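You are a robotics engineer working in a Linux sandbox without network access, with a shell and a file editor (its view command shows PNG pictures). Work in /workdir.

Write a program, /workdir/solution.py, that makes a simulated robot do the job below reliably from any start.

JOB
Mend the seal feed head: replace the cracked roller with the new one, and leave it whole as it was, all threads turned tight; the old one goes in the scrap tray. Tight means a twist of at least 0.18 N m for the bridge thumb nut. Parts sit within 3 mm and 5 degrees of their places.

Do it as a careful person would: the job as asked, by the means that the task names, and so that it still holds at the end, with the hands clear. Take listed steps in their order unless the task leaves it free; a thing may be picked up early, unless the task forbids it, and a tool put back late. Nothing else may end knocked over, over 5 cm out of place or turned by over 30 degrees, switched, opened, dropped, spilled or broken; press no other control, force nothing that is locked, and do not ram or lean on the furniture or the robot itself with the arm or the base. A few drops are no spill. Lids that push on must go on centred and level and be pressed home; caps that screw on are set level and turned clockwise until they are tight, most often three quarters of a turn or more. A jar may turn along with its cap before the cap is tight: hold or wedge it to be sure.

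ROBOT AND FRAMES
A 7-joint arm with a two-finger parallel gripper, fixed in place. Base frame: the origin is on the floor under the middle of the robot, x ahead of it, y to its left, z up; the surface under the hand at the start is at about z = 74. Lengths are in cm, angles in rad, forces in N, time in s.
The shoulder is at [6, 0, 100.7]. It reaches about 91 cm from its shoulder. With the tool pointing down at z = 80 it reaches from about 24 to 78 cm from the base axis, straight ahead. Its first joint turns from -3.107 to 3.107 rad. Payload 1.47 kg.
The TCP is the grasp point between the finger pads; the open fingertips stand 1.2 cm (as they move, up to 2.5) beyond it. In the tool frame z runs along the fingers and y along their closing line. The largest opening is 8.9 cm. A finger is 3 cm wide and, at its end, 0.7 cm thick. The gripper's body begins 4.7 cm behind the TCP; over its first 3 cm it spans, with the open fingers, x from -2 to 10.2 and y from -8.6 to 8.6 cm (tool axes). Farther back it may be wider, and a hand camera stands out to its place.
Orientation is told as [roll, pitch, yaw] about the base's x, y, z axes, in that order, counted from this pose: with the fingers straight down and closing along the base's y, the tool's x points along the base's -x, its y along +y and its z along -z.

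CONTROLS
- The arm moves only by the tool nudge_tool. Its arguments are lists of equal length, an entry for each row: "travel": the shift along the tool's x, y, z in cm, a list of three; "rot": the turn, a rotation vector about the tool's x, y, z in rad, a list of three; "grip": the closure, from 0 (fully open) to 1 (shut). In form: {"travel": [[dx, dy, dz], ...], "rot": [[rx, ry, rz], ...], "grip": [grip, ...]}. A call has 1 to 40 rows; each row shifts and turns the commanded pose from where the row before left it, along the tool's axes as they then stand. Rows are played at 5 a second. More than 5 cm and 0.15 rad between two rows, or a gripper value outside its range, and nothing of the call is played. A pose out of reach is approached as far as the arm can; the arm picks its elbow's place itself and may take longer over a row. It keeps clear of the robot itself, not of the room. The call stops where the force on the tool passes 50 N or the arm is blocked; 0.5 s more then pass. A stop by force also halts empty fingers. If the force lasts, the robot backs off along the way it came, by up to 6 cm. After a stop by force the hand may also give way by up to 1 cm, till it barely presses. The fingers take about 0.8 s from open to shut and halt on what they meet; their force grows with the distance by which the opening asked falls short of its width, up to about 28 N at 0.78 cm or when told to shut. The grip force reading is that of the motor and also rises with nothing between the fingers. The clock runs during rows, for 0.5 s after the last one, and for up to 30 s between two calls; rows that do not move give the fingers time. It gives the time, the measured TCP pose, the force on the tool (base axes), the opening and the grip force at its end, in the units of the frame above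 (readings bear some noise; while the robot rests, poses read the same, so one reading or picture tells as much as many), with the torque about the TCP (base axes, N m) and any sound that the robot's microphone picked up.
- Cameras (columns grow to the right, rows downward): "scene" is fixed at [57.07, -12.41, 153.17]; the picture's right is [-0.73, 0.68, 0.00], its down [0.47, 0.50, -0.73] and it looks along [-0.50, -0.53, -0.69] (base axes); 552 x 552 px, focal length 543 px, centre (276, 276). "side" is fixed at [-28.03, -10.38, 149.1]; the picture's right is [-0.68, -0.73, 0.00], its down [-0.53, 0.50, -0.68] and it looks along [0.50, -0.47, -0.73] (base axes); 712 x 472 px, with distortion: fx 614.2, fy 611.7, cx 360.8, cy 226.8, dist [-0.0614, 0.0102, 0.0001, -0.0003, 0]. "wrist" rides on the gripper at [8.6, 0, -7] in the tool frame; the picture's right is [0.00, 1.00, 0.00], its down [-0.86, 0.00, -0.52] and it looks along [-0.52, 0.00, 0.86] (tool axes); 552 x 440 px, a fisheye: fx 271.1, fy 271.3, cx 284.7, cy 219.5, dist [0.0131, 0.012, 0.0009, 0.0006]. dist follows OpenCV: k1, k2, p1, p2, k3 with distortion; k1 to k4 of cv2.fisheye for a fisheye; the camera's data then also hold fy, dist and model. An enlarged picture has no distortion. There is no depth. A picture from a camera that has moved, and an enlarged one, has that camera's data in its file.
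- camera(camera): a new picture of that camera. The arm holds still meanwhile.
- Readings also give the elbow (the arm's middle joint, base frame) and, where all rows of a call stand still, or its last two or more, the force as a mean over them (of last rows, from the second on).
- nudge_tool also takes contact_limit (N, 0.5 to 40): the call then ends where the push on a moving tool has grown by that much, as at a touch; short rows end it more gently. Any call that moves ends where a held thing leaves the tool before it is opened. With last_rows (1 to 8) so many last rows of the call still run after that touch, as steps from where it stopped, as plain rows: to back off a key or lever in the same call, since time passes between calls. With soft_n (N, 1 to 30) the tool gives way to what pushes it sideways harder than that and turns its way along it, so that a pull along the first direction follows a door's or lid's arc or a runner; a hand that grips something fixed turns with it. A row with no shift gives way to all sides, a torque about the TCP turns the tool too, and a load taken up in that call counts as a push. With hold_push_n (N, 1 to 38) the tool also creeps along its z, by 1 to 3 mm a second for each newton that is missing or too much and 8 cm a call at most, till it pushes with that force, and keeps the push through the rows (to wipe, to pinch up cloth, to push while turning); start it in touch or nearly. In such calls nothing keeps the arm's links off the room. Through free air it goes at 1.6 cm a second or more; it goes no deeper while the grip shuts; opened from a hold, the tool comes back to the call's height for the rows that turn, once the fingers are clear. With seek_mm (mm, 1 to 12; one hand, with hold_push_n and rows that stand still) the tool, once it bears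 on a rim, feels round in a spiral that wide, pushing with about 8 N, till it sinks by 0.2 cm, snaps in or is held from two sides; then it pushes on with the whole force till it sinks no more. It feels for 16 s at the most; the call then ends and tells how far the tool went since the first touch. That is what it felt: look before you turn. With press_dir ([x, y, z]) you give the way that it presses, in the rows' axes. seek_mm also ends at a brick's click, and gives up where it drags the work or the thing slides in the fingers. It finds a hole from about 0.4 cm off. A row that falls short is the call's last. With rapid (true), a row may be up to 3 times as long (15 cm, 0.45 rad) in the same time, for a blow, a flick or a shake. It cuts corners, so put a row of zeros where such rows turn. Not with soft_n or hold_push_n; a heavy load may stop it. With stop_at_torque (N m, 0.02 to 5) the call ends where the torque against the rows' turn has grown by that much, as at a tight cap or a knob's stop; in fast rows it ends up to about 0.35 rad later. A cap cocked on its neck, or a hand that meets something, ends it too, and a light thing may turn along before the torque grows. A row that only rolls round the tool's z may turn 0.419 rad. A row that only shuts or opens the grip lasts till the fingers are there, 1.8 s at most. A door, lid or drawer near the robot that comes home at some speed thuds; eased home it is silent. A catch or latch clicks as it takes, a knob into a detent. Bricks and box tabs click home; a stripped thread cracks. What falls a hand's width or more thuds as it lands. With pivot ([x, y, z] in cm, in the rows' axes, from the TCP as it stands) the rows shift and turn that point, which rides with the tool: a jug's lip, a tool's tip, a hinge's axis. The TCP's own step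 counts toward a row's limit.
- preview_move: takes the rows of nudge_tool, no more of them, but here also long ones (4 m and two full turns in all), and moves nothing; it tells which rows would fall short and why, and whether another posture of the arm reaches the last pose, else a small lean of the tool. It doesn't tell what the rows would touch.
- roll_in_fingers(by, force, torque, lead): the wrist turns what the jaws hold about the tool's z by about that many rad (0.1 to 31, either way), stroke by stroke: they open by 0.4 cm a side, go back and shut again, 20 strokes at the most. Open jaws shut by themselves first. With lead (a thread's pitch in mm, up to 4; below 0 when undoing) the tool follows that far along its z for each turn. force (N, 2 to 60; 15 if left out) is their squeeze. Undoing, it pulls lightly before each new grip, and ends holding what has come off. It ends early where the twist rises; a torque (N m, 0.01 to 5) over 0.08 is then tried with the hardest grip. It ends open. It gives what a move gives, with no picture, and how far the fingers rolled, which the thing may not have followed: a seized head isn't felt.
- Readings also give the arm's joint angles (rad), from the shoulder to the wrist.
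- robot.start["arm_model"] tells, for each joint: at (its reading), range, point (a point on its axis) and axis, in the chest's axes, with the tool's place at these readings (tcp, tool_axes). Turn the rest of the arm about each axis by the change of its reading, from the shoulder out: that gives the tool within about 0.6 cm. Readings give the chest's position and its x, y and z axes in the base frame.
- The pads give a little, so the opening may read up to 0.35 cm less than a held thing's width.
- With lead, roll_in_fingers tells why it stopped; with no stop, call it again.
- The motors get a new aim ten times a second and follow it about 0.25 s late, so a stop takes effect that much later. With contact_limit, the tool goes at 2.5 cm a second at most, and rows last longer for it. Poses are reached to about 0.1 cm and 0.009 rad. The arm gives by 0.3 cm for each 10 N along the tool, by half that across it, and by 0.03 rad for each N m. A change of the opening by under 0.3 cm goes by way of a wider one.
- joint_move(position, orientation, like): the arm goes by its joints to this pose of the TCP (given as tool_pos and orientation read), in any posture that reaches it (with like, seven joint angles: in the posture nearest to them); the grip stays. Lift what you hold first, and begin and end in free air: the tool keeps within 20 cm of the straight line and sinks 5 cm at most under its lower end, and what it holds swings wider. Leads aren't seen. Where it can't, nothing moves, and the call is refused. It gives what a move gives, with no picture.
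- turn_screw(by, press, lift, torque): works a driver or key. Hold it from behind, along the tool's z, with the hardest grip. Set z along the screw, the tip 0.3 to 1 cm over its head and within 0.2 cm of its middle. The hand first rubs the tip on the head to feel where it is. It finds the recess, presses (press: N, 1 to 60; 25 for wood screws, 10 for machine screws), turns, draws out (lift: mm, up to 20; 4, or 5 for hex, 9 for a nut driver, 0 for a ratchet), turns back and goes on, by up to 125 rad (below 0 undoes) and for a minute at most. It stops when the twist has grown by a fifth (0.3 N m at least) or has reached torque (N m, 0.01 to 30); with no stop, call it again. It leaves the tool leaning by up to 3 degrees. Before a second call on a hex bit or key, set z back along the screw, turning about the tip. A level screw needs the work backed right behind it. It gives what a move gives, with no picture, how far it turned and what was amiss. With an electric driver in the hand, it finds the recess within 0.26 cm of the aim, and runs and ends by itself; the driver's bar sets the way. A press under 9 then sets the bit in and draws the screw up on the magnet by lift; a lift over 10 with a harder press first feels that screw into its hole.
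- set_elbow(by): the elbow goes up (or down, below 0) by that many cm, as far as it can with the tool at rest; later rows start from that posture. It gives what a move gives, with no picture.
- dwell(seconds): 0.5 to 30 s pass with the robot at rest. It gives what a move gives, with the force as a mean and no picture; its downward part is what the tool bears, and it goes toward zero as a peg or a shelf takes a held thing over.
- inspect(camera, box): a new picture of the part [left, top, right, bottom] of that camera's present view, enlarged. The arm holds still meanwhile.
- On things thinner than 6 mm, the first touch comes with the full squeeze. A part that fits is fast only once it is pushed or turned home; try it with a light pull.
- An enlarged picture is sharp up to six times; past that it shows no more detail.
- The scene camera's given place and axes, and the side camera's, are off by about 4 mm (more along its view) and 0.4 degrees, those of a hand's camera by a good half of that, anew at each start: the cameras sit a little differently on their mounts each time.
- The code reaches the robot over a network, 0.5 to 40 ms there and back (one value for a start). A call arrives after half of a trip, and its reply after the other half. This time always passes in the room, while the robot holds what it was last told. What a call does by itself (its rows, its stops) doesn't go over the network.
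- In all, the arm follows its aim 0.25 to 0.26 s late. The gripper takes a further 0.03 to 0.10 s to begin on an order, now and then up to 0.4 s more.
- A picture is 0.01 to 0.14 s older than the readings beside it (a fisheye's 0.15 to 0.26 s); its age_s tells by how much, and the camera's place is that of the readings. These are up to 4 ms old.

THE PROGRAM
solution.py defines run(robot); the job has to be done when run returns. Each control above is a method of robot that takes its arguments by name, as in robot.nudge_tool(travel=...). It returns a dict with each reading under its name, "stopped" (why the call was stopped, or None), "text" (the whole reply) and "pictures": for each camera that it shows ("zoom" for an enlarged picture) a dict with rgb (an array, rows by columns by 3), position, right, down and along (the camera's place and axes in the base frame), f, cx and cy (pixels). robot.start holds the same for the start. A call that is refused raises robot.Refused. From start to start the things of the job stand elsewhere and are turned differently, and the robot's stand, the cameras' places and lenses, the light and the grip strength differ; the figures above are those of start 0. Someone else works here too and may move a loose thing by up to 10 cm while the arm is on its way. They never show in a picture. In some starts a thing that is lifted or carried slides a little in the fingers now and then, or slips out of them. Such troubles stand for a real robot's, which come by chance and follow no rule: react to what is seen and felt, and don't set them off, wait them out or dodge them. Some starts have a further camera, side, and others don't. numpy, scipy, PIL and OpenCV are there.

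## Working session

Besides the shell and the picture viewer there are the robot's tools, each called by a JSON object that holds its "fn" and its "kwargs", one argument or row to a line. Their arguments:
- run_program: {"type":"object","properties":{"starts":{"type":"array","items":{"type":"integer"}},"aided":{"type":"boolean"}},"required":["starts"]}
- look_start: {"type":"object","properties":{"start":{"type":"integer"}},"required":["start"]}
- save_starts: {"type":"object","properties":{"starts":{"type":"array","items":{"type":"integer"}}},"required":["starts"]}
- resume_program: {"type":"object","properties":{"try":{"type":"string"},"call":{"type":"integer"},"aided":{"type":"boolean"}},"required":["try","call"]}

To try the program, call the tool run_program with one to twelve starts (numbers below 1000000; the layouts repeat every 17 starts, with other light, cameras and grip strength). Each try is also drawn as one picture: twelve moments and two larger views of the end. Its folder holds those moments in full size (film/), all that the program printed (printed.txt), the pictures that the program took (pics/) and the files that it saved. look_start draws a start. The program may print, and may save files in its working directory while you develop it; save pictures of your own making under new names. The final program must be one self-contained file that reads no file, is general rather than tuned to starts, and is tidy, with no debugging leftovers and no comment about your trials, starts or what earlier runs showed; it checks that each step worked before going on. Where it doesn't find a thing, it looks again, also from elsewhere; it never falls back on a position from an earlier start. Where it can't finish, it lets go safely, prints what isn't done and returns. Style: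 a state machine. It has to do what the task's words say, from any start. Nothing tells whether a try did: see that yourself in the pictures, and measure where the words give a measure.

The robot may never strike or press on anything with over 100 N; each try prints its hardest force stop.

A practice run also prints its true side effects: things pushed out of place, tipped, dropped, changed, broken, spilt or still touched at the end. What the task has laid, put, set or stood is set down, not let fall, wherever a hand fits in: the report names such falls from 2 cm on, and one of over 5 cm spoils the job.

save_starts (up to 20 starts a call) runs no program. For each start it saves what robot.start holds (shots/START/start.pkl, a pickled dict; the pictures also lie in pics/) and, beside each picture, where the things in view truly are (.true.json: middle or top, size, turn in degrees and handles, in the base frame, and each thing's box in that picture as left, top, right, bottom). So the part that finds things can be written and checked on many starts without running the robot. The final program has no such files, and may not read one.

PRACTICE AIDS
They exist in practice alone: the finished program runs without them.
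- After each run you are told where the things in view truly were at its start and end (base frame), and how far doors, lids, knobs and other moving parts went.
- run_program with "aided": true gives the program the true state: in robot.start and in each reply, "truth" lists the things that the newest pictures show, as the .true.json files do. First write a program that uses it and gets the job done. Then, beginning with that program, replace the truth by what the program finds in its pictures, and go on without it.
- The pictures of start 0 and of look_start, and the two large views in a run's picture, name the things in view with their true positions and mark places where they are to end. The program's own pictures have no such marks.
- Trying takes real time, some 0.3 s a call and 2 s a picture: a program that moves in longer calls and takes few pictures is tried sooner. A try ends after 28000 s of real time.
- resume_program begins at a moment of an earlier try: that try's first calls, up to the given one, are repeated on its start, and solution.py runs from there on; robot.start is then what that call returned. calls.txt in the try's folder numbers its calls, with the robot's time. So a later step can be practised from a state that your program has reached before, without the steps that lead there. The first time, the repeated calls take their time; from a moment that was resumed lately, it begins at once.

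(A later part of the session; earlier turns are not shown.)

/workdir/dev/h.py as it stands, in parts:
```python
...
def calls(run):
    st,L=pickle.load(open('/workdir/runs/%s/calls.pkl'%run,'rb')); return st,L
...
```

{"fn": "run_program", "kwargs": {
  "starts": [1009,1010,1011,1012,1013,1014,1015,1016,2023,2024,2025,2026]
}}

```text
start 1009: the program ran to its end; ended at 783 s after 530 calls; force stops 0; side effects: none; picture: runs/023_start1009/film.png
truly, at the start (base frame, cm): new roller middle [3.4, -66.7, 75.2], turned 46.0 degrees; knurled feed roller middle [27.5, -60.0, 79.3], turned -180.0 degrees; guide flange middle [32.5, -60.0, 80.5], turned 180.0 degrees; axle bridge middle [30.0, -60.0, 81.8], turned -180.0 degrees; bridge thumb nut middle [37.8, -60.0, 83.1], turned -180.0 degrees; bridge thumb nut middle [22.2, -60.0, 83.1], turned -180.0 degrees; cracked roller middle [32.5, -60.0, 78.7], turned 180.0 degrees; scrap top [5.0, -52.4, 74.4], turned -174.0 degrees; scrap tray middle [5.0, -52.4, 75.5], turned -174.0 degrees
truly, at the end (base frame, cm): new roller middle [32.5, -60.0, 78.7], turned 46.0 degrees; knurled feed roller middle [27.5, -60.0, 79.3], turned -180.0 degrees; guide flange middle [32.6, -60.0, 80.5], turned 180.0 degrees; axle bridge middle [30.1, -60.0, 81.8], turned 180.0 degrees; bridge thumb nut middle [37.8, -60.0, 83.1], turned -109.0 degrees; bridge thumb nut middle [22.2, -60.0, 83.1], turned -105.0 degrees; cracked roller middle [4.3, -52.4, 75.6], turned 120.0 degrees; scrap top [5.0, -52.4, 74.4], turned -174.0 degrees; scrap tray middle [5.0, -52.4, 75.5], turned -174.0 degrees
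The first nut is tight at 0.32 N m.
The second nut is tight at 0.33 N m.
The feed head is mended.

start 1010: the program ran to its end; ended at 790 s after 538 calls; force stops 0; side effects: none; picture: runs/023_start1010/film.png
truly, at the start (base frame, cm): new roller middle [23.0, -77.1, 75.2], turned 93.0 degrees; knurled feed roller middle [22.5, -65.0, 79.3], turned -180.0 degrees; guide flange middle [27.5, -65.0, 80.5], turned 180.0 degrees; axle bridge middle [25.0, -65.0, 81.8], turned -180.0 degrees; bridge thumb nut middle [32.8, -65.0, 83.1], turned -180.0 degrees; bridge thumb nut middle [17.2, -65.0, 83.1], turned -180.0 degrees; cracked roller middle [27.5, -65.0, 78.7], turned 180.0 degrees; scrap top [7.9, -60.5, 74.4], turned 56.0 degrees; scrap tray middle [7.9, -60.5, 75.5], turned 56.0 degrees
truly, at the end (base frame, cm): new roller middle [27.5, -65.0, 78.7], turned 168.0 degrees; knurled feed roller middle [22.5, -65.0, 79.3], turned -180.0 degrees; guide flange middle [27.5, -65.0, 80.5], turned -180.0 degrees; axle bridge middle [25.0, -65.0, 81.8], turned -180.0 degrees; bridge thumb nut middle [32.8, -65.0, 83.1], turned 140.0 degrees; bridge thumb nut middle [17.2, -65.0, 83.1], turned -103.0 degrees; cracked roller middle [7.6, -60.6, 75.6], turned -179.0 degrees; scrap top [7.9, -60.5, 74.4], turned 56.0 degrees; scrap tray middle [7.9, -60.5, 75.5], turned 56.0 degrees; leaflet middle [27.0, -96.6, 87.3], turned -177.0 degrees
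The first nut is tight at 0.30 N m.
The second nut is tight at 0.35 N m.
The feed head is mended.

start 1011: the program ran to its end; ended at 746 s after 510 calls; force stops 0; side effects: none; picture: runs/023_start1011/film.png
truly, at the start (base frame, cm): new roller middle [60.6, 13.2, 75.2], turned 151.0 degrees; knurled feed roller middle [70.0, 7.5, 79.3], turned 90.0 degrees; guide flange middle [70.0, 2.5, 80.5], turned 90.0 degrees; axle bridge middle [70.0, 5.0, 81.8], turned 90.0 degrees; bridge thumb nut middle [70.0, -2.8, 83.1], turned 90.0 degrees; bridge thumb nut middle [70.0, 12.8, 83.1], turned 90.0 degrees; cracked roller middle [70.0, 2.5, 78.7], turned 90.0 degrees; scrap top [69.2, 36.4, 74.4], turned 90.0 degrees; leaflet middle [41.9, 6.7, 87.3], turned 101.0 degrees
truly, at the end (base frame, cm): new roller middle [70.0, 2.4, 78.7], turned 106.0 degrees; knurled feed roller middle [70.0, 7.5, 79.3], turned 90.0 degrees; guide flange middle [70.1, 2.5, 80.5], turned 90.0 degrees; axle bridge middle [70.0, 4.9, 81.8], turned 90.0 degrees; bridge thumb nut middle [70.0, -2.8, 83.1], turned 165.0 degrees; bridge thumb nut middle [70.0, 12.8, 83.1], turned 163.0 degrees; cracked roller middle [69.0, 37.2, 75.6], turned 30.0 degrees; scrap top [69.2, 36.4, 74.4], turned 90.0 degrees; scrap tray middle [69.2, 36.4, 75.5], turned 90.0 degrees; leaflet middle [41.9, 6.7, 87.3], turned 101.0 degrees
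The first nut is tight at 0.39 N m.
The second nut is tight at 0.32 N m.
The feed head is mended.

start 1012: the program ran to its end; ended at 819 s after 549 calls; force stops 0; side effects: none; picture: runs/023_start1012/film.png
truly, at the start (base frame, cm): new roller middle [66.4, 5.9, 75.2], turned -56.0 degrees; knurled feed roller middle [65.0, 17.5, 79.3], turned -90.0 degrees; guide flange middle [65.0, 22.5, 80.5], turned -90.0 degrees; axle bridge middle [65.0, 20.0, 81.8], turned -90.0 degrees; bridge thumb nut middle [65.0, 27.8, 83.1], turned -90.0 degrees; bridge thumb nut middle [65.0, 12.2, 83.1], turned -90.0 degrees; cracked roller middle [65.0, 22.5, 78.7], turned -90.0 degrees; scrap top [48.4, -2.1, 74.4], turned -87.0 degrees; scrap tray middle [48.4, -2.1, 75.5], turned -87.0 degrees
truly, at the end (base frame, cm): new roller middle [65.0, 22.5, 78.7], turned -36.0 degrees; knurled feed roller middle [65.0, 17.5, 79.3], turned -90.0 degrees; guide flange middle [65.1, 22.5, 80.5], turned -90.0 degrees; axle bridge middle [65.0, 20.0, 81.8], turned -90.0 degrees; bridge thumb nut middle [65.0, 27.8, 83.1], turned -22.0 degrees; bridge thumb nut middle [65.0, 12.2, 83.1], turned -18.0 degrees; cracked roller middle [48.5, -2.3, 75.6], turned -150.0 degrees; scrap top [48.4, -2.1, 74.4], turned -87.0 degrees; scrap tray middle [48.4, -2.1, 75.5], turned -87.0 degrees; leaflet middle [88.4, 11.9, 87.3], turned -80.0 degrees
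grasp: the flange isn't where it was
The first nut is tight at 0.32 N m.
The second nut is tight at 0.31 N m.
The feed head is mended.

start 1013: the program ran to its end; ended at 818 s after 541 calls; force stops 0; side effects: none; picture: runs/023_start1013/film.png
truly, at the start (base frame, cm): new roller middle [61.7, -12.2, 75.2], turned 47.0 degrees; knurled feed roller middle [65.0, 17.5, 79.3], turned -90.0 degrees; guide flange middle [65.0, 22.5, 80.5], turned -90.0 degrees; axle bridge middle [65.0, 20.0, 81.8], turned -90.0 degrees; bridge thumb nut middle [65.0, 27.8, 83.1], turned -90.0 degrees; bridge thumb nut middle [65.0, 12.2, 83.1], turned -90.0 degrees; cracked roller middle [65.0, 22.5, 78.7], turned -90.0 degrees; scrap top [62.0, 3.8, 74.4], turned 10.0 degrees; scrap tray middle [62.0, 3.8, 75.5], turned 10.0 degrees
truly, at the end (base frame, cm): new roller middle [65.0, 22.6, 78.7], turned 47.0 degrees; knurled feed roller middle [65.0, 17.5, 79.3], turned -90.0 degrees; guide flange middle [65.0, 22.5, 80.5], turned -90.0 degrees; axle bridge middle [65.0, 20.0, 81.8], turned -90.0 degrees; bridge thumb nut middle [65.0, 27.8, 83.1], turned -21.0 degrees; bridge thumb nut middle [65.0, 12.2, 83.1], turned -17.0 degrees; cracked roller middle [62.1, 3.6, 75.6], turned -90.0 degrees; scrap top [62.0, 3.8, 74.4], turned 10.0 degrees; scrap tray middle [62.0, 3.8, 75.5], turned 10.0 degrees; leaflet middle [86.9, 32.0, 87.3], turned -87.0 degrees
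lift: the bridge slipped out of the fingers
The first nut is tight at 0.33 N m.
The second nut is tight at 0.34 N m.
The feed head is mended.

start 1014: the program ran to its end; ended at 815 s after 542 calls; force stops 0; side effects: none; picture: runs/023_start1014/film.png
truly, at the start (base frame, cm): new roller middle [74.4, -5.1, 75.2], turned 163.0 degrees; knurled feed roller middle [65.0, 12.5, 79.3], turned -90.0 degrees; guide flange middle [65.0, 17.5, 80.5], turned -90.0 degrees; axle bridge middle [65.0, 15.0, 81.8], turned -90.0 degrees; bridge thumb nut middle [65.0, 22.8, 83.1], turned -90.0 degrees; bridge thumb nut middle [65.0, 7.2, 83.1], turned -90.0 degrees; cracked roller middle [65.0, 17.5, 78.7], turned -90.0 degrees; scrap top [56.9, -2.1, 74.4], turned 161.0 degrees; scrap tray middle [56.9, -2.1, 75.5], turned 161.0 degrees
truly, at the end (base frame, cm): new roller middle [65.1, 17.5, 78.7], turned 163.0 degrees; knurled feed roller middle [65.0, 12.5, 79.3], turned -90.0 degrees; guide flange middle [65.0, 17.6, 80.5], turned -90.0 degrees; axle bridge middle [65.0, 15.0, 81.8], turned -90.0 degrees; bridge thumb nut middle [65.0, 22.8, 83.1], turned -25.0 degrees; bridge thumb nut middle [65.0, 7.2, 83.1], turned -18.0 degrees; cracked roller middle [56.9, -1.9, 75.6], turned -90.0 degrees; scrap top [56.9, -2.1, 74.4], turned 161.0 degrees; scrap tray middle [56.9, -2.1, 75.5], turned 161.0 degrees; leaflet middle [95.3, 6.8, 87.3], turned -82.0 degrees
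lift: the bridge slipped out of the fingers
The first nut is tight at 0.34 N m.
The second nut is tight at 0.36 N m.
The feed head is mended.

start 1015: the program ran to its end; ended at 972 s after 592 calls; force stops 0; side effects: none; picture: runs/023_start1015/film.png
truly, at the start (base frame, cm): new roller middle [60.4, -4.0, 75.2], turned -83.0 degrees; knurled feed roller middle [70.0, 7.5, 79.3], turned 90.0 degrees; guide flange middle [70.0, 2.5, 80.5], turned 90.0 degrees; axle bridge middle [70.0, 5.0, 81.8], turned 90.0 degrees; bridge thumb nut middle [70.0, -2.8, 83.1], turned 90.0 degrees; bridge thumb nut middle [70.0, 12.8, 83.1], turned 90.0 degrees; cracked roller middle [70.0, 2.5, 78.7], turned 90.0 degrees; scrap top [67.2, 26.5, 74.4], turned 79.0 degrees; leaflet middle [40.3, -0.7, 87.3], turned 100.0 degrees; scrap tray middle [67.2, 26.5, 75.5], turned 79.0 degrees
truly, at the end (base frame, cm): new roller middle [69.9, 2.5, 78.7], turned -99.0 degrees; knurled feed roller middle [70.0, 7.5, 79.3], turned 90.0 degrees; guide flange middle [70.0, 2.5, 80.5], turned 90.0 degrees; axle bridge middle [69.9, 5.1, 81.8], turned 90.0 degrees; bridge thumb nut middle [70.0, -2.8, 83.1], turned 171.0 degrees; bridge thumb nut middle [70.0, 12.8, 83.1], turned 158.0 degrees; cracked roller middle [67.0, 27.0, 75.6], turned 30.0 degrees; scrap top [67.2, 26.5, 74.4], turned 79.0 degrees; scrap tray middle [67.2, 26.5, 75.5], turned 79.0 degrees; leaflet middle [40.3, -0.7, 87.3], turned 100.0 degrees
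mount: the new roller slipped out of the fingers
grasp: the new roller isn't where it was
mount: the bridge slipped out of the fingers
The first nut is tight at 0.31 N m.
The second nut is tight at 0.35 N m.
The feed head is mended.

start 1016: the program ran to its end; ended at 924 s after 627 calls; force stops 0; side effects: none; picture: runs/023_start1016/film.png
truly, at the start (base frame, cm): new roller middle [65.2, -13.8, 75.2], turned 129.0 degrees; knurled feed roller middle [65.0, -2.5, 79.3], turned -90.0 degrees; guide flange middle [65.0, 2.5, 80.5], turned -90.0 degrees; axle bridge middle [65.0, 0.0, 81.8], turned -90.0 degrees; bridge thumb nut middle [65.0, 7.8, 83.1], turned -90.0 degrees; bridge thumb nut middle [65.0, -7.8, 83.1], turned -90.0 degrees; cracked roller middle [65.0, 2.5, 78.7], turned -90.0 degrees; scrap top [63.9, -26.3, 74.4], turned -5.0 degrees
truly, at the end (base frame, cm): new roller middle [65.0, 2.5, 78.7], turned 129.0 degrees; knurled feed roller middle [65.0, -2.5, 79.3], turned -90.0 degrees; guide flange middle [65.0, 2.5, 80.5], turned -90.0 degrees; axle bridge middle [65.0, 0.0, 81.8], turned -90.0 degrees; bridge thumb nut middle [65.0, 7.8, 83.1], turned -162.0 degrees; bridge thumb nut middle [65.0, -7.8, 83.1], turned -24.0 degrees; cracked roller middle [63.9, -25.9, 75.6], turned -95.0 degrees; scrap top [64.0, -26.3, 74.4], turned -5.0 degrees; scrap tray middle [64.0, -26.3, 75.5], turned -5.0 degrees; leaflet middle [91.5, -5.1, 87.3], turned -89.0 degrees
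park: the first nut slipped out of the fingers
The first nut is tight at 0.30 N m.
The second nut is tight at 0.31 N m.
The feed head is mended.

start 2023: the program ran to its end; ended at 822 s after 567 calls; force stops 0; side effects: none; picture: runs/023_start2023/film.png
truly, at the start (base frame, cm): new roller middle [5.7, -69.4, 75.2], turned 152.0 degrees; knurled feed roller middle [17.5, -60.0, 79.3], turned -180.0 degrees; guide flange middle [22.5, -60.0, 80.5], turned 180.0 degrees; axle bridge middle [20.0, -60.0, 81.8], turned -180.0 degrees; bridge thumb nut middle [27.8, -60.0, 83.1], turned -180.0 degrees; bridge thumb nut middle [12.2, -60.0, 83.1], turned -180.0 degrees; cracked roller middle [22.5, -60.0, 78.7], turned 180.0 degrees; scrap top [-0.3, -55.0, 74.4], turned 139.0 degrees; scrap tray middle [-0.3, -55.0, 75.5], turned 139.0 degrees
truly, at the end (base frame, cm): new roller middle [22.6, -60.0, 78.7], turned 152.0 degrees; knurled feed roller middle [17.5, -60.0, 79.3], turned -180.0 degrees; guide flange middle [22.5, -60.0, 80.5], turned -180.0 degrees; axle bridge middle [19.9, -60.0, 81.8], turned 180.0 degrees; bridge thumb nut middle [27.8, -60.0, 83.1], turned -112.0 degrees; bridge thumb nut middle [12.2, -60.0, 83.1], turned -94.0 degrees; cracked roller middle [-0.7, -54.9, 75.6], turned -150.0 degrees; scrap top [-0.3, -55.0, 74.4], turned 139.0 degrees; scrap tray middle [-0.3, -55.0, 75.5], turned 139.0 degrees
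The first nut is tight at 0.32 N m.
The second nut is tight at 0.30 N m.
The feed head is mended.

start 2024: the program ran to its end; ended at 823 s after 574 calls; force stops 0; side effects: none; picture: runs/023_start2024/film.png
truly, at the start (base frame, cm): new roller middle [74.2, -11.0, 75.2], turned -103.0 degrees; knurled feed roller middle [65.0, 12.5, 79.3], turned -90.0 degrees; guide flange middle [65.0, 17.5, 80.5], turned -90.0 degrees; axle bridge middle [65.0, 15.0, 81.8], turned -90.0 degrees; bridge thumb nut middle [65.0, 22.8, 83.1], turned -90.0 degrees; bridge thumb nut middle [65.0, 7.2, 83.1], turned -90.0 degrees; cracked roller middle [65.0, 17.5, 78.7], turned -90.0 degrees; scrap top [58.0, -11.1, 74.4], turned -59.0 degrees
truly, at the end (base frame, cm): new roller middle [65.0, 17.5, 78.7], turned -103.0 degrees; knurled feed roller middle [65.0, 12.5, 79.3], turned -90.0 degrees; guide flange middle [65.0, 17.6, 80.5], turned -90.0 degrees; axle bridge middle [65.1, 15.0, 81.8], turned -90.0 degrees; bridge thumb nut middle [65.0, 22.8, 83.1], turned -22.0 degrees; bridge thumb nut middle [65.0, 7.2, 83.1], turned -29.0 degrees; cracked roller middle [58.1, -11.7, 75.6], turned -120.0 degrees; scrap top [58.0, -11.1, 74.4], turned -59.0 degrees; scrap tray middle [58.0, -11.1, 75.5], turned -59.0 degrees
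The first nut is tight at 0.33 N m.
The second nut is tight at 0.33 N m.
The feed head is mended.

start 2025: the program ran to its end; ended at 784 s after 541 calls; force stops 0; side effects: none; picture: runs/023_start2025/film.png
truly, at the start (base frame, cm): new roller middle [53.4, 14.2, 75.2], turned -178.0 degrees; knurled feed roller middle [65.0, 17.5, 79.3], turned -90.0 degrees; guide flange middle [65.0, 22.5, 80.5], turned -90.0 degrees; axle bridge middle [65.0, 20.0, 81.8], turned -90.0 degrees; bridge thumb nut middle [65.0, 27.8, 83.1], turned -90.0 degrees; bridge thumb nut middle [65.0, 12.2, 83.1], turned -90.0 degrees; cracked roller middle [65.0, 22.5, 78.7], turned -90.0 degrees; scrap top [50.4, -7.8, 74.4], turned -121.0 degrees
truly, at the end (base frame, cm): new roller middle [65.0, 22.6, 78.7], turned -179.0 degrees; knurled feed roller middle [65.0, 17.5, 79.3], turned -90.0 degrees; guide flange middle [64.9, 22.5, 80.5], turned -90.0 degrees; axle bridge middle [65.0, 20.0, 81.8], turned -90.0 degrees; bridge thumb nut middle [65.0, 27.8, 83.1], turned -20.0 degrees; bridge thumb nut middle [65.0, 12.2, 83.1], turned -22.0 degrees; cracked roller middle [50.0, -8.3, 75.6], turned -60.0 degrees; scrap top [50.4, -7.8, 74.4], turned -121.0 degrees; scrap tray middle [50.4, -7.8, 75.5], turned -121.0 degrees
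The first nut is tight at 0.31 N m.
The second nut is tight at 0.33 N m.
The feed head is mended.

start 2026: the program ran to its end; ended at 863 s after 577 calls; force stops 0; side effects: none; picture: runs/023_start2026/film.png
truly, at the start (base frame, cm): new roller middle [72.4, 8.7, 75.2], turned -90.0 degrees; knurled feed roller middle [65.0, 22.5, 79.3], turned -90.0 degrees; guide flange middle [65.0, 27.5, 80.5], turned -90.0 degrees; axle bridge middle [65.0, 25.0, 81.8], turned -90.0 degrees; bridge thumb nut middle [65.0, 32.8, 83.1], turned -90.0 degrees; bridge thumb nut middle [65.0, 17.2, 83.1], turned -90.0 degrees; cracked roller middle [65.0, 27.5, 78.7], turned -90.0 degrees; scrap top [53.9, -1.5, 74.4], turned -56.0 degrees; scrap tray middle [53.9, -1.5, 75.5], turned -56.0 degrees
truly, at the end (base frame, cm): new roller middle [65.0, 27.5, 78.7], turned -91.0 degrees; knurled feed roller middle [65.0, 22.5, 79.3], turned -90.0 degrees; guide flange middle [64.9, 27.5, 80.5], turned -91.0 degrees; axle bridge middle [65.0, 25.1, 81.8], turned -90.0 degrees; bridge thumb nut middle [65.0, 32.8, 83.1], turned -21.0 degrees; bridge thumb nut middle [65.0, 17.2, 83.1], turned -22.0 degrees; cracked roller middle [53.8, -1.7, 75.6], turned -120.0 degrees; scrap top [53.9, -1.5, 74.4], turned -56.0 degrees; scrap tray middle [53.9, -1.5, 75.5], turned -56.0 degrees
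The first nut is tight at 0.34 N m.
The second nut is tight at 0.36 N m.
The feed head is mended.
```

```bash
cd /workdir/dev; python3 -c "
from h import *
import glob
for f in sorted(glob.glob('../runs/01[3-8]_start*/calls.pkl')):
  run=f.split('/')[2]; st,L=calls(run)
  idx=[i for i,(n,k,r) in enumerate(L) if n=='nudge_tool' and len(k['rot'])==1 and abs(k['rot'][0][2]-0.065)<1e-6]
  if not idx: continue
  for g in np.split(idx,np.where(np.diff(idx)>1)[0]+1):
    o=[]
    for i in g:
      n,k,r=L[i]
      c=[t for t in r['truth'] if 'nut' in t['name'] and 'centre' in t]
      t=min(c,key=lambda t:np.linalg.norm(np.array(t['centre'])-r['tool_pos']))
      b=[t for t in r['truth'] if 'bridge'==t['name'][-6:] and 'centre' in t]
      o.append(((t['yaw']-(b[0]['yaw'] if b else 0)+180)%360-180,r['ft_torque'][2]))
    print(run[:3],run[9:],' '.join('%d:%02d'%(a,100*t) for a,t in o[-9:]))
"
```

```text
014 0 -26:07 -29:13 -33:15 -33:18 -34:11 -34:06 -35:21 -38:28 -41:35
014 0 101:10 98:20 98:18 97:13 97:14 93:21 90:10 88:33 85:42
014 12 99:11 96:16 92:18 88:20 85:23 81:28 78:33
014 12 78:23 76:32 76:21 76:16 76:11 76:08 75:22 72:21 70:42
014 8 -79:11 -83:11 -86:17 -90:23 -93:16 -97:27 -100:39
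014 8 -96:14 -100:20 -104:26 -107:31 -110:40
015 1 104:28 101:20 97:38 94:36
015 2 84:13 82:26 79:27 76:28 73:43
015 5 -151:14 -155:25 -158:23 -162:27 -164:32 -165:28
015 9 130:31 126:45
016 4 85:11 82:25 82:16 81:12 81:15 78:21 75:26 72:28 69:35
016 6 22:28 22:19 21:22 21:12 21:02 21:20 18:24 16:33 13:30
016 9 138:32 134:37
017 10 63:15 60:23 60:19 60:23 60:02 59:20 57:27 54:28 51:38
017 11 70:21 70:23 69:19 69:18 69:05 69:27 67:23 64:27 61:43
017 12 75:19 75:06 75:15 75:16 74:14 72:28 69:30 66:35
017 14 -30:13 -31:09 -34:12 -37:16 -40:17 -43:28 -46:34
017 16 -34:20 -35:15 -35:09 -37:12 -40:28 -42:19 -45:39 -48:33
017 7 -104:07 -105:18 -107:21 -110:27 -113:30 -116:39
017 8 -131:27 -131:23 -131:12 -132:14 -132:07 -133:26 -136:14 -139:40 -142:44
018 0 99:21 98:15 98:16 98:03 97:24 94:27 91:31 88:35
018 0 84:18 83:07 83:16 81:25 78:33 75:34
018 15 93:25 90:33 89:25 89:22 89:15 88:00 88:16 87:34 84:41
018 15 94:10 91:06 87:10 83:24 80:23 76:32 72:27 69:40
018 3 85:14 84:07 83:14 80:24 77:23 74:34 71:39
018 3 -46:27 -46:28 -47:25 -47:24 -47:18 -47:18 -47:08 -47:26 -47:39
018 8 90:19 86:24 83:22 79:21 76:25 74:31 73:12 72:40 72:30
018 8 82:16 79:25 75:28 72:27 70:39
```

View /workdir/runs/023_start1015/film.png

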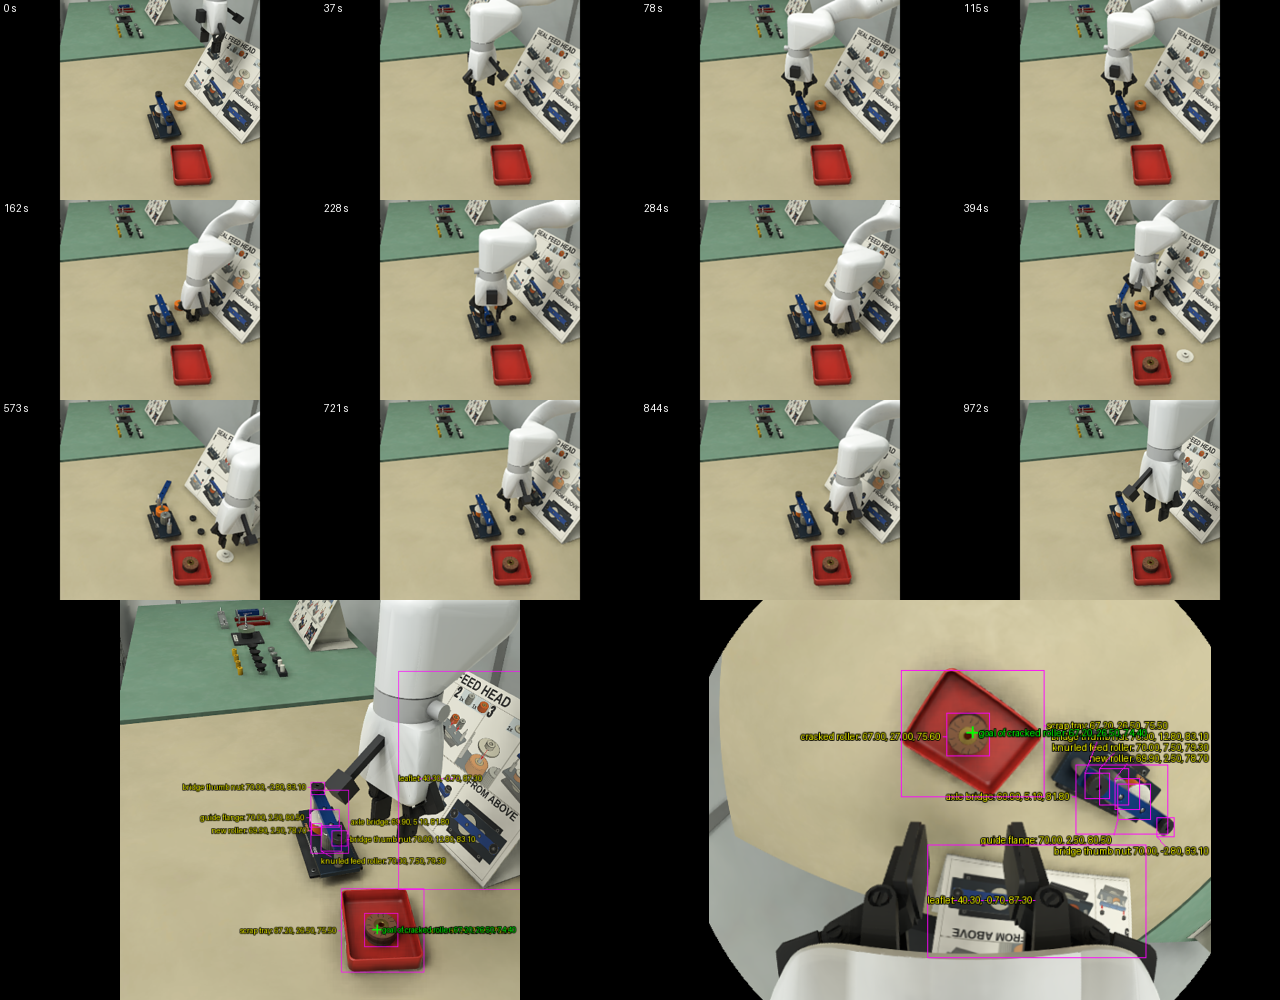

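{"fn": "run_program", "kwargs": {
  "starts": [2027,2028,2037,2038,2039,3015,3016,3017,3018,3019,3021,3022]
}}

```text
start 2027: the program ran to its end; ended at 993 s after 589 calls; force stops 0; side effects: none; picture: runs/024_start2027/film.png
truly, at the start (base frame, cm): new roller middle [66.6, -32.3, 75.2], turned -12.0 degrees; knurled feed roller middle [65.0, -2.5, 79.3], turned -90.0 degrees; guide flange middle [65.0, 2.5, 80.5], turned -90.0 degrees; axle bridge middle [65.0, 0.0, 81.8], turned -90.0 degrees; bridge thumb nut middle [65.0, 7.8, 83.1], turned -90.0 degrees; bridge thumb nut middle [65.0, -7.8, 83.1], turned -90.0 degrees; cracked roller middle [65.0, 2.5, 78.7], turned -90.0 degrees; scrap top [65.1, -19.3, 74.4], turned 77.0 degrees
truly, at the end (base frame, cm): new roller middle [65.0, 2.6, 78.7], turned -28.0 degrees; knurled feed roller middle [65.0, -2.5, 79.3], turned -90.0 degrees; guide flange middle [65.0, 2.5, 80.5], turned -90.0 degrees; axle bridge middle [65.0, 0.0, 81.8], turned -90.0 degrees; bridge thumb nut middle [65.0, 7.8, 83.1], turned -3.0 degrees; bridge thumb nut middle [65.0, -7.8, 83.1], turned -20.0 degrees; cracked roller middle [65.0, -19.9, 75.6], turned -154.0 degrees; scrap top [65.1, -19.3, 74.4], turned 77.0 degrees; scrap tray middle [65.1, -19.3, 75.5], turned 77.0 degrees; leaflet middle [95.7, -7.4, 87.3], turned -84.0 degrees
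park: the flange slipped out of the fingers
grasp: the new roller isn't where it was
The first nut is tight at 0.32 N m.
The second nut is tight at 0.30 N m.
The feed head is mended.

start 2028: the program ran to its end; ended at 902 s after 605 calls; force stops 0; side effects: none; picture: runs/024_start2028/film.png
truly, at the start (base frame, cm): new roller middle [63.7, 6.8, 75.2], turned -125.0 degrees; knurled feed roller middle [65.0, 17.5, 79.3], turned -90.0 degrees; guide flange middle [65.0, 22.5, 80.5], turned -90.0 degrees; axle bridge middle [65.0, 20.0, 81.8], turned -90.0 degrees; bridge thumb nut middle [65.0, 27.8, 83.1], turned -90.0 degrees; bridge thumb nut middle [65.0, 12.2, 83.1], turned -90.0 degrees; cracked roller middle [65.0, 22.5, 78.7], turned -90.0 degrees; scrap top [48.6, 2.8, 74.4], turned -71.0 degrees
truly, at the end (base frame, cm): new roller middle [65.0, 22.6, 78.7], turned -127.0 degrees; knurled feed roller middle [65.0, 17.5, 79.3], turned -90.0 degrees; guide flange middle [65.0, 22.6, 80.5], turned -90.0 degrees; axle bridge middle [64.9, 20.0, 81.8], turned -90.0 degrees; bridge thumb nut middle [65.0, 27.8, 83.1], turned -23.0 degrees; bridge thumb nut middle [65.0, 12.2, 83.1], turned -22.0 degrees; cracked roller middle [48.6, 2.6, 75.6], turned -150.0 degrees; scrap top [48.6, 2.8, 74.4], turned -71.0 degrees; scrap tray middle [48.6, 2.8, 75.5], turned -71.0 degrees
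grasp: the new roller isn't where it was
The first nut is tight at 0.30 N m.
The second nut is tight at 0.33 N m.
The feed head is mended.

start 2037: the program ran to its end; ended at 789 s after 548 calls; force stops 0; side effects: none; picture: runs/024_start2037/film.png
truly, at the start (base frame, cm): new roller middle [73.3, -8.1, 75.2], turned 113.0 degrees; knurled feed roller middle [65.0, 17.5, 79.3], turned -90.0 degrees; guide flange middle [65.0, 22.5, 80.5], turned -90.0 degrees; axle bridge middle [65.0, 20.0, 81.8], turned -90.0 degrees; bridge thumb nut middle [65.0, 27.8, 83.1], turned -90.0 degrees; bridge thumb nut middle [65.0, 12.2, 83.1], turned -90.0 degrees; cracked roller middle [65.0, 22.5, 78.7], turned -90.0 degrees; scrap top [56.9, 0.9, 74.4], turned -73.0 degrees; scrap tray middle [56.9, 0.9, 75.5], turned -73.0 degrees
truly, at the end (base frame, cm): new roller middle [65.0, 22.5, 78.7], turned 113.0 degrees; knurled feed roller middle [65.0, 17.5, 79.3], turned -90.0 degrees; guide flange middle [65.0, 22.5, 80.5], turned -90.0 degrees; axle bridge middle [65.1, 20.0, 81.8], turned -90.0 degrees; bridge thumb nut middle [65.0, 27.8, 83.1], turned -20.0 degrees; bridge thumb nut middle [65.0, 12.2, 83.1], turned -23.0 degrees; cracked roller middle [57.1, 0.7, 75.6], turned -120.0 degrees; scrap top [56.9, 0.9, 74.4], turned -73.0 degrees; scrap tray middle [56.9, 0.9, 75.5], turned -73.0 degrees
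The first nut is tight at 0.31 N m.
The second nut is tight at 0.36 N m.
The feed head is mended.

start 2038: the program ran to its end; ended at 846 s after 567 calls; force stops 0; side effects: none; picture: runs/024_start2038/film.png
truly, at the start (base frame, cm): new roller middle [56.8, 10.9, 75.2], turned -5.0 degrees; knurled feed roller middle [65.0, -2.5, 79.3], turned -90.0 degrees; guide flange middle [65.0, 2.5, 80.5], turned -90.0 degrees; axle bridge middle [65.0, 0.0, 81.8], turned -90.0 degrees; bridge thumb nut middle [65.0, 7.8, 83.1], turned -90.0 degrees; bridge thumb nut middle [65.0, -7.8, 83.1], turned -90.0 degrees; cracked roller middle [65.0, 2.5, 78.7], turned -90.0 degrees; scrap top [47.1, -21.3, 74.4], turned -81.0 degrees
truly, at the end (base frame, cm): new roller middle [65.1, 2.5, 78.7], turned -20.0 degrees; knurled feed roller middle [65.0, -2.5, 79.3], turned -90.0 degrees; guide flange middle [65.0, 2.5, 80.5], turned -90.0 degrees; axle bridge middle [64.9, 0.0, 81.8], turned -90.0 degrees; bridge thumb nut middle [65.0, 7.8, 83.1], turned -19.0 degrees; bridge thumb nut middle [65.0, -7.8, 83.1], turned -17.0 degrees; cracked roller middle [47.0, -21.7, 75.6], turned -150.0 degrees; scrap top [47.1, -21.3, 74.4], turned -81.0 degrees; scrap tray middle [47.1, -21.3, 75.5], turned -81.0 degrees
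The first nut is tight at 0.31 N m.
The second nut is tight at 0.32 N m.
The feed head is mended.

start 2039: the program ran to its end; ended at 985 s after 629 calls; force stops 0; side effects: none; picture: runs/024_start2039/film.png
truly, at the start (base frame, cm): new roller middle [81.5, 17.1, 75.2], turned 70.0 degrees; knurled feed roller middle [70.0, 17.5, 79.3], turned -90.0 degrees; guide flange middle [70.0, 22.5, 80.5], turned -90.0 degrees; axle bridge middle [70.0, 20.0, 81.8], turned -90.0 degrees; bridge thumb nut middle [70.0, 27.8, 83.1], turned -90.0 degrees; bridge thumb nut middle [70.0, 12.2, 83.1], turned -90.0 degrees; cracked roller middle [70.0, 22.5, 78.7], turned -90.0 degrees; scrap top [75.7, 1.5, 74.4], turned -53.0 degrees
truly, at the end (base frame, cm): new roller middle [70.0, 22.5, 78.7], turned 116.0 degrees; knurled feed roller middle [70.0, 17.5, 79.3], turned -90.0 degrees; guide flange middle [70.0, 22.6, 80.5], turned -90.0 degrees; axle bridge middle [70.0, 20.1, 81.8], turned -90.0 degrees; bridge thumb nut middle [70.0, 27.8, 83.1], turned -24.0 degrees; bridge thumb nut middle [70.0, 12.2, 83.1], turned -20.0 degrees; cracked roller middle [75.9, 1.2, 75.6], turned -120.0 degrees; scrap top [75.7, 1.5, 74.4], turned -53.0 degrees; scrap tray middle [75.7, 1.5, 75.5], turned -53.0 degrees; leaflet middle [100.1, 27.5, 87.3], turned -80.0 degrees
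park: the flange slipped out of the fingers
grasp: the flange isn't where it was
The first nut is tight at 0.33 N m.
The second nut is tight at 0.35 N m.
The feed head is mended.

start 3015: the program ran to its end; ended at 800 s after 523 calls; force stops 0; side effects: none; picture: runs/024_start3015/film.png
truly, at the start (base frame, cm): new roller middle [3.4, -66.7, 75.2], turned 46.0 degrees; knurled feed roller middle [27.5, -60.0, 79.3], turned -180.0 degrees; guide flange middle [32.5, -60.0, 80.5], turned 180.0 degrees; axle bridge middle [30.0, -60.0, 81.8], turned -180.0 degrees; bridge thumb nut middle [37.8, -60.0, 83.1], turned -180.0 degrees; bridge thumb nut middle [22.2, -60.0, 83.1], turned -180.0 degrees; cracked roller middle [32.5, -60.0, 78.7], turned 180.0 degrees; scrap top [5.0, -52.4, 74.4], turned -174.0 degrees; scrap tray middle [5.0, -52.4, 75.5], turned -174.0 degrees
truly, at the end (base frame, cm): new roller middle [32.5, -60.1, 78.7], turned 46.0 degrees; knurled feed roller middle [27.5, -60.0, 79.3], turned -180.0 degrees; guide flange middle [32.6, -60.0, 80.5], turned 180.0 degrees; axle bridge middle [30.0, -60.0, 81.8], turned -180.0 degrees; bridge thumb nut middle [37.8, -60.0, 83.1], turned -108.0 degrees; bridge thumb nut middle [22.2, -60.0, 83.1], turned -103.0 degrees; cracked roller middle [4.2, -52.5, 75.6], turned 128.0 degrees; scrap top [5.0, -52.4, 74.4], turned -174.0 degrees; scrap tray middle [5.0, -52.4, 75.5], turned -174.0 degrees
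The first nut is tight at 0.34 N m.
The second nut is tight at 0.36 N m.
The feed head is mended.

start 3016: the program ran to its end; ended at 871 s after 556 calls; force stops 0; side effects: none; picture: runs/024_start3016/film.png
truly, at the start (base frame, cm): new roller middle [23.0, -77.1, 75.2], turned 93.0 degrees; knurled feed roller middle [22.5, -65.0, 79.3], turned -180.0 degrees; guide flange middle [27.5, -65.0, 80.5], turned 180.0 degrees; axle bridge middle [25.0, -65.0, 81.8], turned -180.0 degrees; bridge thumb nut middle [32.8, -65.0, 83.1], turned -180.0 degrees; bridge thumb nut middle [17.2, -65.0, 83.1], turned -180.0 degrees; cracked roller middle [27.5, -65.0, 78.7], turned 180.0 degrees; scrap top [7.9, -60.5, 74.4], turned 56.0 degrees
truly, at the end (base frame, cm): new roller middle [27.5, -65.0, 78.7], turned 169.0 degrees; knurled feed roller middle [22.5, -65.0, 79.3], turned -180.0 degrees; guide flange middle [27.6, -65.0, 80.5], turned -180.0 degrees; axle bridge middle [25.1, -65.0, 81.8], turned -180.0 degrees; bridge thumb nut middle [32.8, -65.0, 83.1], turned -110.0 degrees; bridge thumb nut middle [17.2, -65.0, 83.1], turned -106.0 degrees; cracked roller middle [7.7, -60.5, 75.6], turned -180.0 degrees; scrap top [7.9, -60.5, 74.4], turned 56.0 degrees; scrap tray middle [7.9, -60.5, 75.5], turned 56.0 degrees; leaflet middle [27.0, -96.6, 87.3], turned -177.0 degrees
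grasp: the flange isn't where it was
The first nut is tight at 0.32 N m.
The second nut is tight at 0.32 N m.
The feed head is mended.

start 3017: the program ran to its end; ended at 800 s after 521 calls; force stops 0; side effects: none; picture: runs/024_start3017/film.png
truly, at the start (base frame, cm): new roller middle [60.6, 13.2, 75.2], turned 151.0 degrees; knurled feed roller middle [70.0, 7.5, 79.3], turned 90.0 degrees; guide flange middle [70.0, 2.5, 80.5], turned 90.0 degrees; axle bridge middle [70.0, 5.0, 81.8], turned 90.0 degrees; bridge thumb nut middle [70.0, -2.8, 83.1], turned 90.0 degrees; bridge thumb nut middle [70.0, 12.8, 83.1], turned 90.0 degrees; cracked roller middle [70.0, 2.5, 78.7], turned 90.0 degrees; scrap top [69.2, 36.4, 74.4], turned 90.0 degrees; leaflet middle [41.9, 6.7, 87.3], turned 101.0 degrees
truly, at the end (base frame, cm): new roller middle [70.0, 2.5, 78.7], turned 148.0 degrees; knurled feed roller middle [70.0, 7.5, 79.3], turned 90.0 degrees; guide flange middle [70.0, 2.4, 80.5], turned 90.0 degrees; axle bridge middle [70.1, 5.0, 81.8], turned 90.0 degrees; bridge thumb nut middle [70.0, -2.8, 83.1], turned 167.0 degrees; bridge thumb nut middle [70.0, 12.8, 83.1], turned 144.0 degrees; cracked roller middle [68.8, 36.9, 75.6], turned 30.0 degrees; scrap top [69.2, 36.4, 74.4], turned 90.0 degrees; scrap tray middle [69.2, 36.4, 75.5], turned 90.0 degrees; leaflet middle [41.9, 6.7, 87.3], turned 101.0 degrees
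The first nut is tight at 0.37 N m.
The second nut is tight at 0.34 N m.
The feed head is mended.

start 3018: the program ran to its end; ended at 886 s after 609 calls; force stops 0; side effects: none; picture: runs/024_start3018/film.png
truly, at the start (base frame, cm): new roller middle [66.4, 6.0, 75.2], turned -56.0 degrees; knurled feed roller middle [65.0, 17.5, 79.3], turned -90.0 degrees; guide flange middle [65.0, 22.5, 80.5], turned -90.0 degrees; axle bridge middle [65.0, 20.0, 81.8], turned -90.0 degrees; bridge thumb nut middle [65.0, 27.8, 83.1], turned -90.0 degrees; bridge thumb nut middle [65.0, 12.2, 83.1], turned -90.0 degrees; cracked roller middle [65.0, 22.5, 78.7], turned -90.0 degrees; scrap top [48.4, -2.1, 74.4], turned -87.0 degrees; scrap tray middle [48.4, -2.1, 75.5], turned -87.0 degrees
truly, at the end (base frame, cm): new roller middle [65.0, 22.6, 78.7], turned -40.0 degrees; knurled feed roller middle [65.0, 17.5, 79.3], turned -90.0 degrees; guide flange middle [65.0, 22.6, 80.5], turned -90.0 degrees; axle bridge middle [65.0, 20.0, 81.8], turned -90.0 degrees; bridge thumb nut middle [65.0, 27.8, 83.1], turned -19.0 degrees; bridge thumb nut middle [65.0, 12.2, 83.1], turned -35.0 degrees; cracked roller middle [48.6, -2.5, 75.6], turned -153.0 degrees; scrap top [48.4, -2.1, 74.4], turned -87.0 degrees; scrap tray middle [48.4, -2.1, 75.5], turned -87.0 degrees; leaflet middle [88.4, 12.0, 87.3], turned -80.0 degrees
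The first nut is tight at 0.30 N m.
The second nut is tight at 0.32 N m.
The feed head is mended.

start 3019: the program ran to its end; ended at 843 s after 573 calls; force stops 0; side effects: none; picture: runs/024_start3019/film.png
truly, at the start (base frame, cm): new roller middle [61.7, -12.2, 75.2], turned 47.0 degrees; knurled feed roller middle [65.0, 17.5, 79.3], turned -90.0 degrees; guide flange middle [65.0, 22.5, 80.5], turned -90.0 degrees; axle bridge middle [65.0, 20.0, 81.8], turned -90.0 degrees; bridge thumb nut middle [65.0, 27.8, 83.1], turned -90.0 degrees; bridge thumb nut middle [65.0, 12.2, 83.1], turned -90.0 degrees; cracked roller middle [65.0, 22.5, 78.7], turned -90.0 degrees; scrap top [62.0, 3.8, 74.4], turned 10.0 degrees; scrap tray middle [62.0, 3.8, 75.5], turned 10.0 degrees
truly, at the end (base frame, cm): new roller middle [65.0, 22.5, 78.7], turned 47.0 degrees; knurled feed roller middle [65.0, 17.5, 79.3], turned -90.0 degrees; guide flange middle [65.1, 22.5, 80.5], turned -90.0 degrees; axle bridge middle [65.0, 20.0, 81.8], turned -90.0 degrees; bridge thumb nut middle [65.0, 27.8, 83.1], turned -129.0 degrees; bridge thumb nut middle [65.0, 12.2, 83.1], turned -20.0 degrees; cracked roller middle [62.1, 3.5, 75.6], turned -60.0 degrees; scrap top [62.0, 3.8, 74.4], turned 10.0 degrees; scrap tray middle [62.0, 3.8, 75.5], turned 10.0 degrees; leaflet middle [86.9, 32.0, 87.3], turned -87.0 degrees
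The first nut is tight at 0.31 N m.
The second nut is tight at 0.30 N m.
The feed head is mended.

start 3021: the program ran to its end; ended at 754 s after 492 calls; force stops 0; side effects: none; picture: runs/024_start3021/film.png
truly, at the start (base frame, cm): new roller middle [60.4, -4.0, 75.2], turned -83.0 degrees; knurled feed roller middle [70.0, 7.5, 79.3], turned 90.0 degrees; guide flange middle [70.0, 2.5, 80.5], turned 90.0 degrees; axle bridge middle [70.0, 5.0, 81.8], turned 90.0 degrees; bridge thumb nut middle [70.0, -2.8, 83.1], turned 90.0 degrees; bridge thumb nut middle [70.0, 12.8, 83.1], turned 90.0 degrees; cracked roller middle [70.0, 2.5, 78.7], turned 90.0 degrees; scrap top [67.2, 26.5, 74.4], turned 79.0 degrees; leaflet middle [40.3, -0.7, 87.3], turned 100.0 degrees; scrap tray middle [67.2, 26.5, 75.5], turned 79.0 degrees
truly, at the end (base frame, cm): new roller middle [70.0, 2.5, 78.7], turned -53.0 degrees; knurled feed roller middle [70.0, 7.5, 79.3], turned 90.0 degrees; guide flange middle [70.0, 2.5, 80.5], turned 90.0 degrees; axle bridge middle [70.1, 5.0, 81.8], turned 90.0 degrees; bridge thumb nut middle [70.0, -2.8, 83.1], turned 167.0 degrees; bridge thumb nut middle [70.0, 12.8, 83.1], turned 161.0 degrees; cracked roller middle [67.2, 27.1, 75.6], turned 30.0 degrees; scrap top [67.2, 26.5, 74.4], turned 79.0 degrees; scrap tray middle [67.2, 26.5, 75.5], turned 79.0 degrees; leaflet middle [40.3, -0.7, 87.3], turned 100.0 degrees
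The first nut is tight at 0.32 N m.
The second nut is tight at 0.34 N m.
The feed head is mended.

start 3022: the program ran to its end; ended at 841 s after 546 calls; force stops 0; side effects: none; picture: runs/024_start3022/film.png
truly, at the start (base frame, cm): new roller middle [65.2, -13.8, 75.2], turned 129.0 degrees; knurled feed roller middle [65.0, -2.5, 79.3], turned -90.0 degrees; guide flange middle [65.0, 2.5, 80.5], turned -90.0 degrees; axle bridge middle [65.0, 0.0, 81.8], turned -90.0 degrees; bridge thumb nut middle [65.0, 7.8, 83.1], turned -90.0 degrees; bridge thumb nut middle [65.0, -7.8, 83.1], turned -90.0 degrees; cracked roller middle [65.0, 2.5, 78.7], turned -90.0 degrees; scrap top [63.9, -26.3, 74.4], turned -5.0 degrees; scrap tray middle [63.9, -26.3, 75.5], turned -5.0 degrees
truly, at the end (base frame, cm): new roller middle [65.0, 2.6, 78.7], turned 126.0 degrees; knurled feed roller middle [65.0, -2.5, 79.3], turned -90.0 degrees; guide flange middle [65.0, 2.5, 80.5], turned -90.0 degrees; axle bridge middle [65.0, 0.1, 81.8], turned -90.0 degrees; bridge thumb nut middle [65.0, 7.8, 83.1], turned -8.0 degrees; bridge thumb nut middle [65.0, -7.8, 83.1], turned -22.0 degrees; cracked roller middle [63.9, -26.0, 75.6], turned -90.0 degrees; scrap top [63.9, -26.3, 74.4], turned -5.0 degrees; scrap tray middle [63.9, -26.3, 75.5], turned -5.0 degrees; leaflet middle [91.5, -5.1, 87.3], turned -89.0 degrees
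The first nut is tight at 0.31 N m.
The second nut is tight at 0.38 N m.
The feed head is mended.
```

```bash
cd /workdir; md5sum solution.py runs/024_start3022/solution.py runs/023_start1009/solution.py; echo slips: $(grep -l slipped runs/02[34]_*/printed.txt | wc -l) tries, $(cat runs/02[34]_*/printed.txt | grep -c slipped) times; echo elsewhere: $(grep -lE "where it was|has moved" runs/02[34]_*/printed.txt | wc -l); cat runs/02[34]_*/printed.txt | grep -o "0\.[0-9]* N m" | sort | sed -n '1p;$p'; python3 - <<'E'
import glob,cv2,numpy as np
ims=[]
for d in sorted(glob.glob('runs/02[34]_start*')):
    im=cv2.imread(d+'/film.png')[600:1000,120:520]; im=cv2.resize(im,(250,250),interpolation=cv2.INTER_AREA)
    cv2.putText(im,d[-4:],(3,16),0,0.6,(0,0,255),2); ims.append(im)
cv2.imwrite('/tmp/a.png',np.vstack([np.hstack(ims[i:i+6]) for i in range(0,24,6)]))
E
```

```text
b0fbe19e80bd8537e5cc281dd3d886c2  solution.py
b0fbe19e80bd8537e5cc281dd3d886c2  runs/024_start3022/solution.py
b0fbe19e80bd8537e5cc281dd3d886c2  runs/023_start1009/solution.py
slips: 6 tries, 7 times
elsewhere: 6
0.30 N m
0.39 N m
```

View /tmp/a.png

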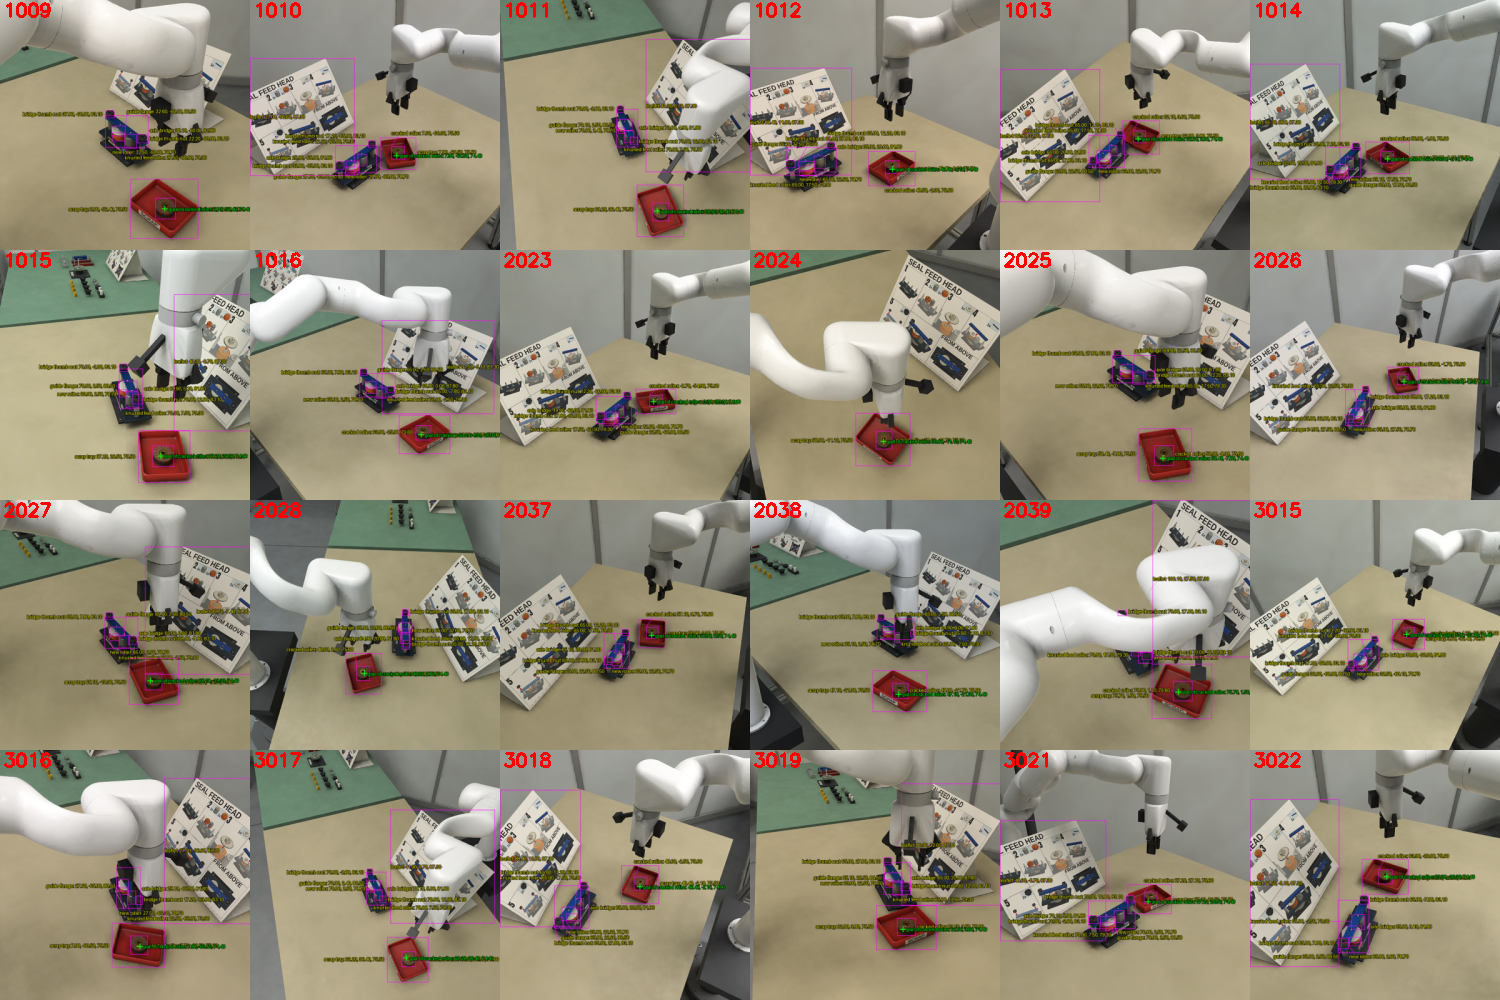

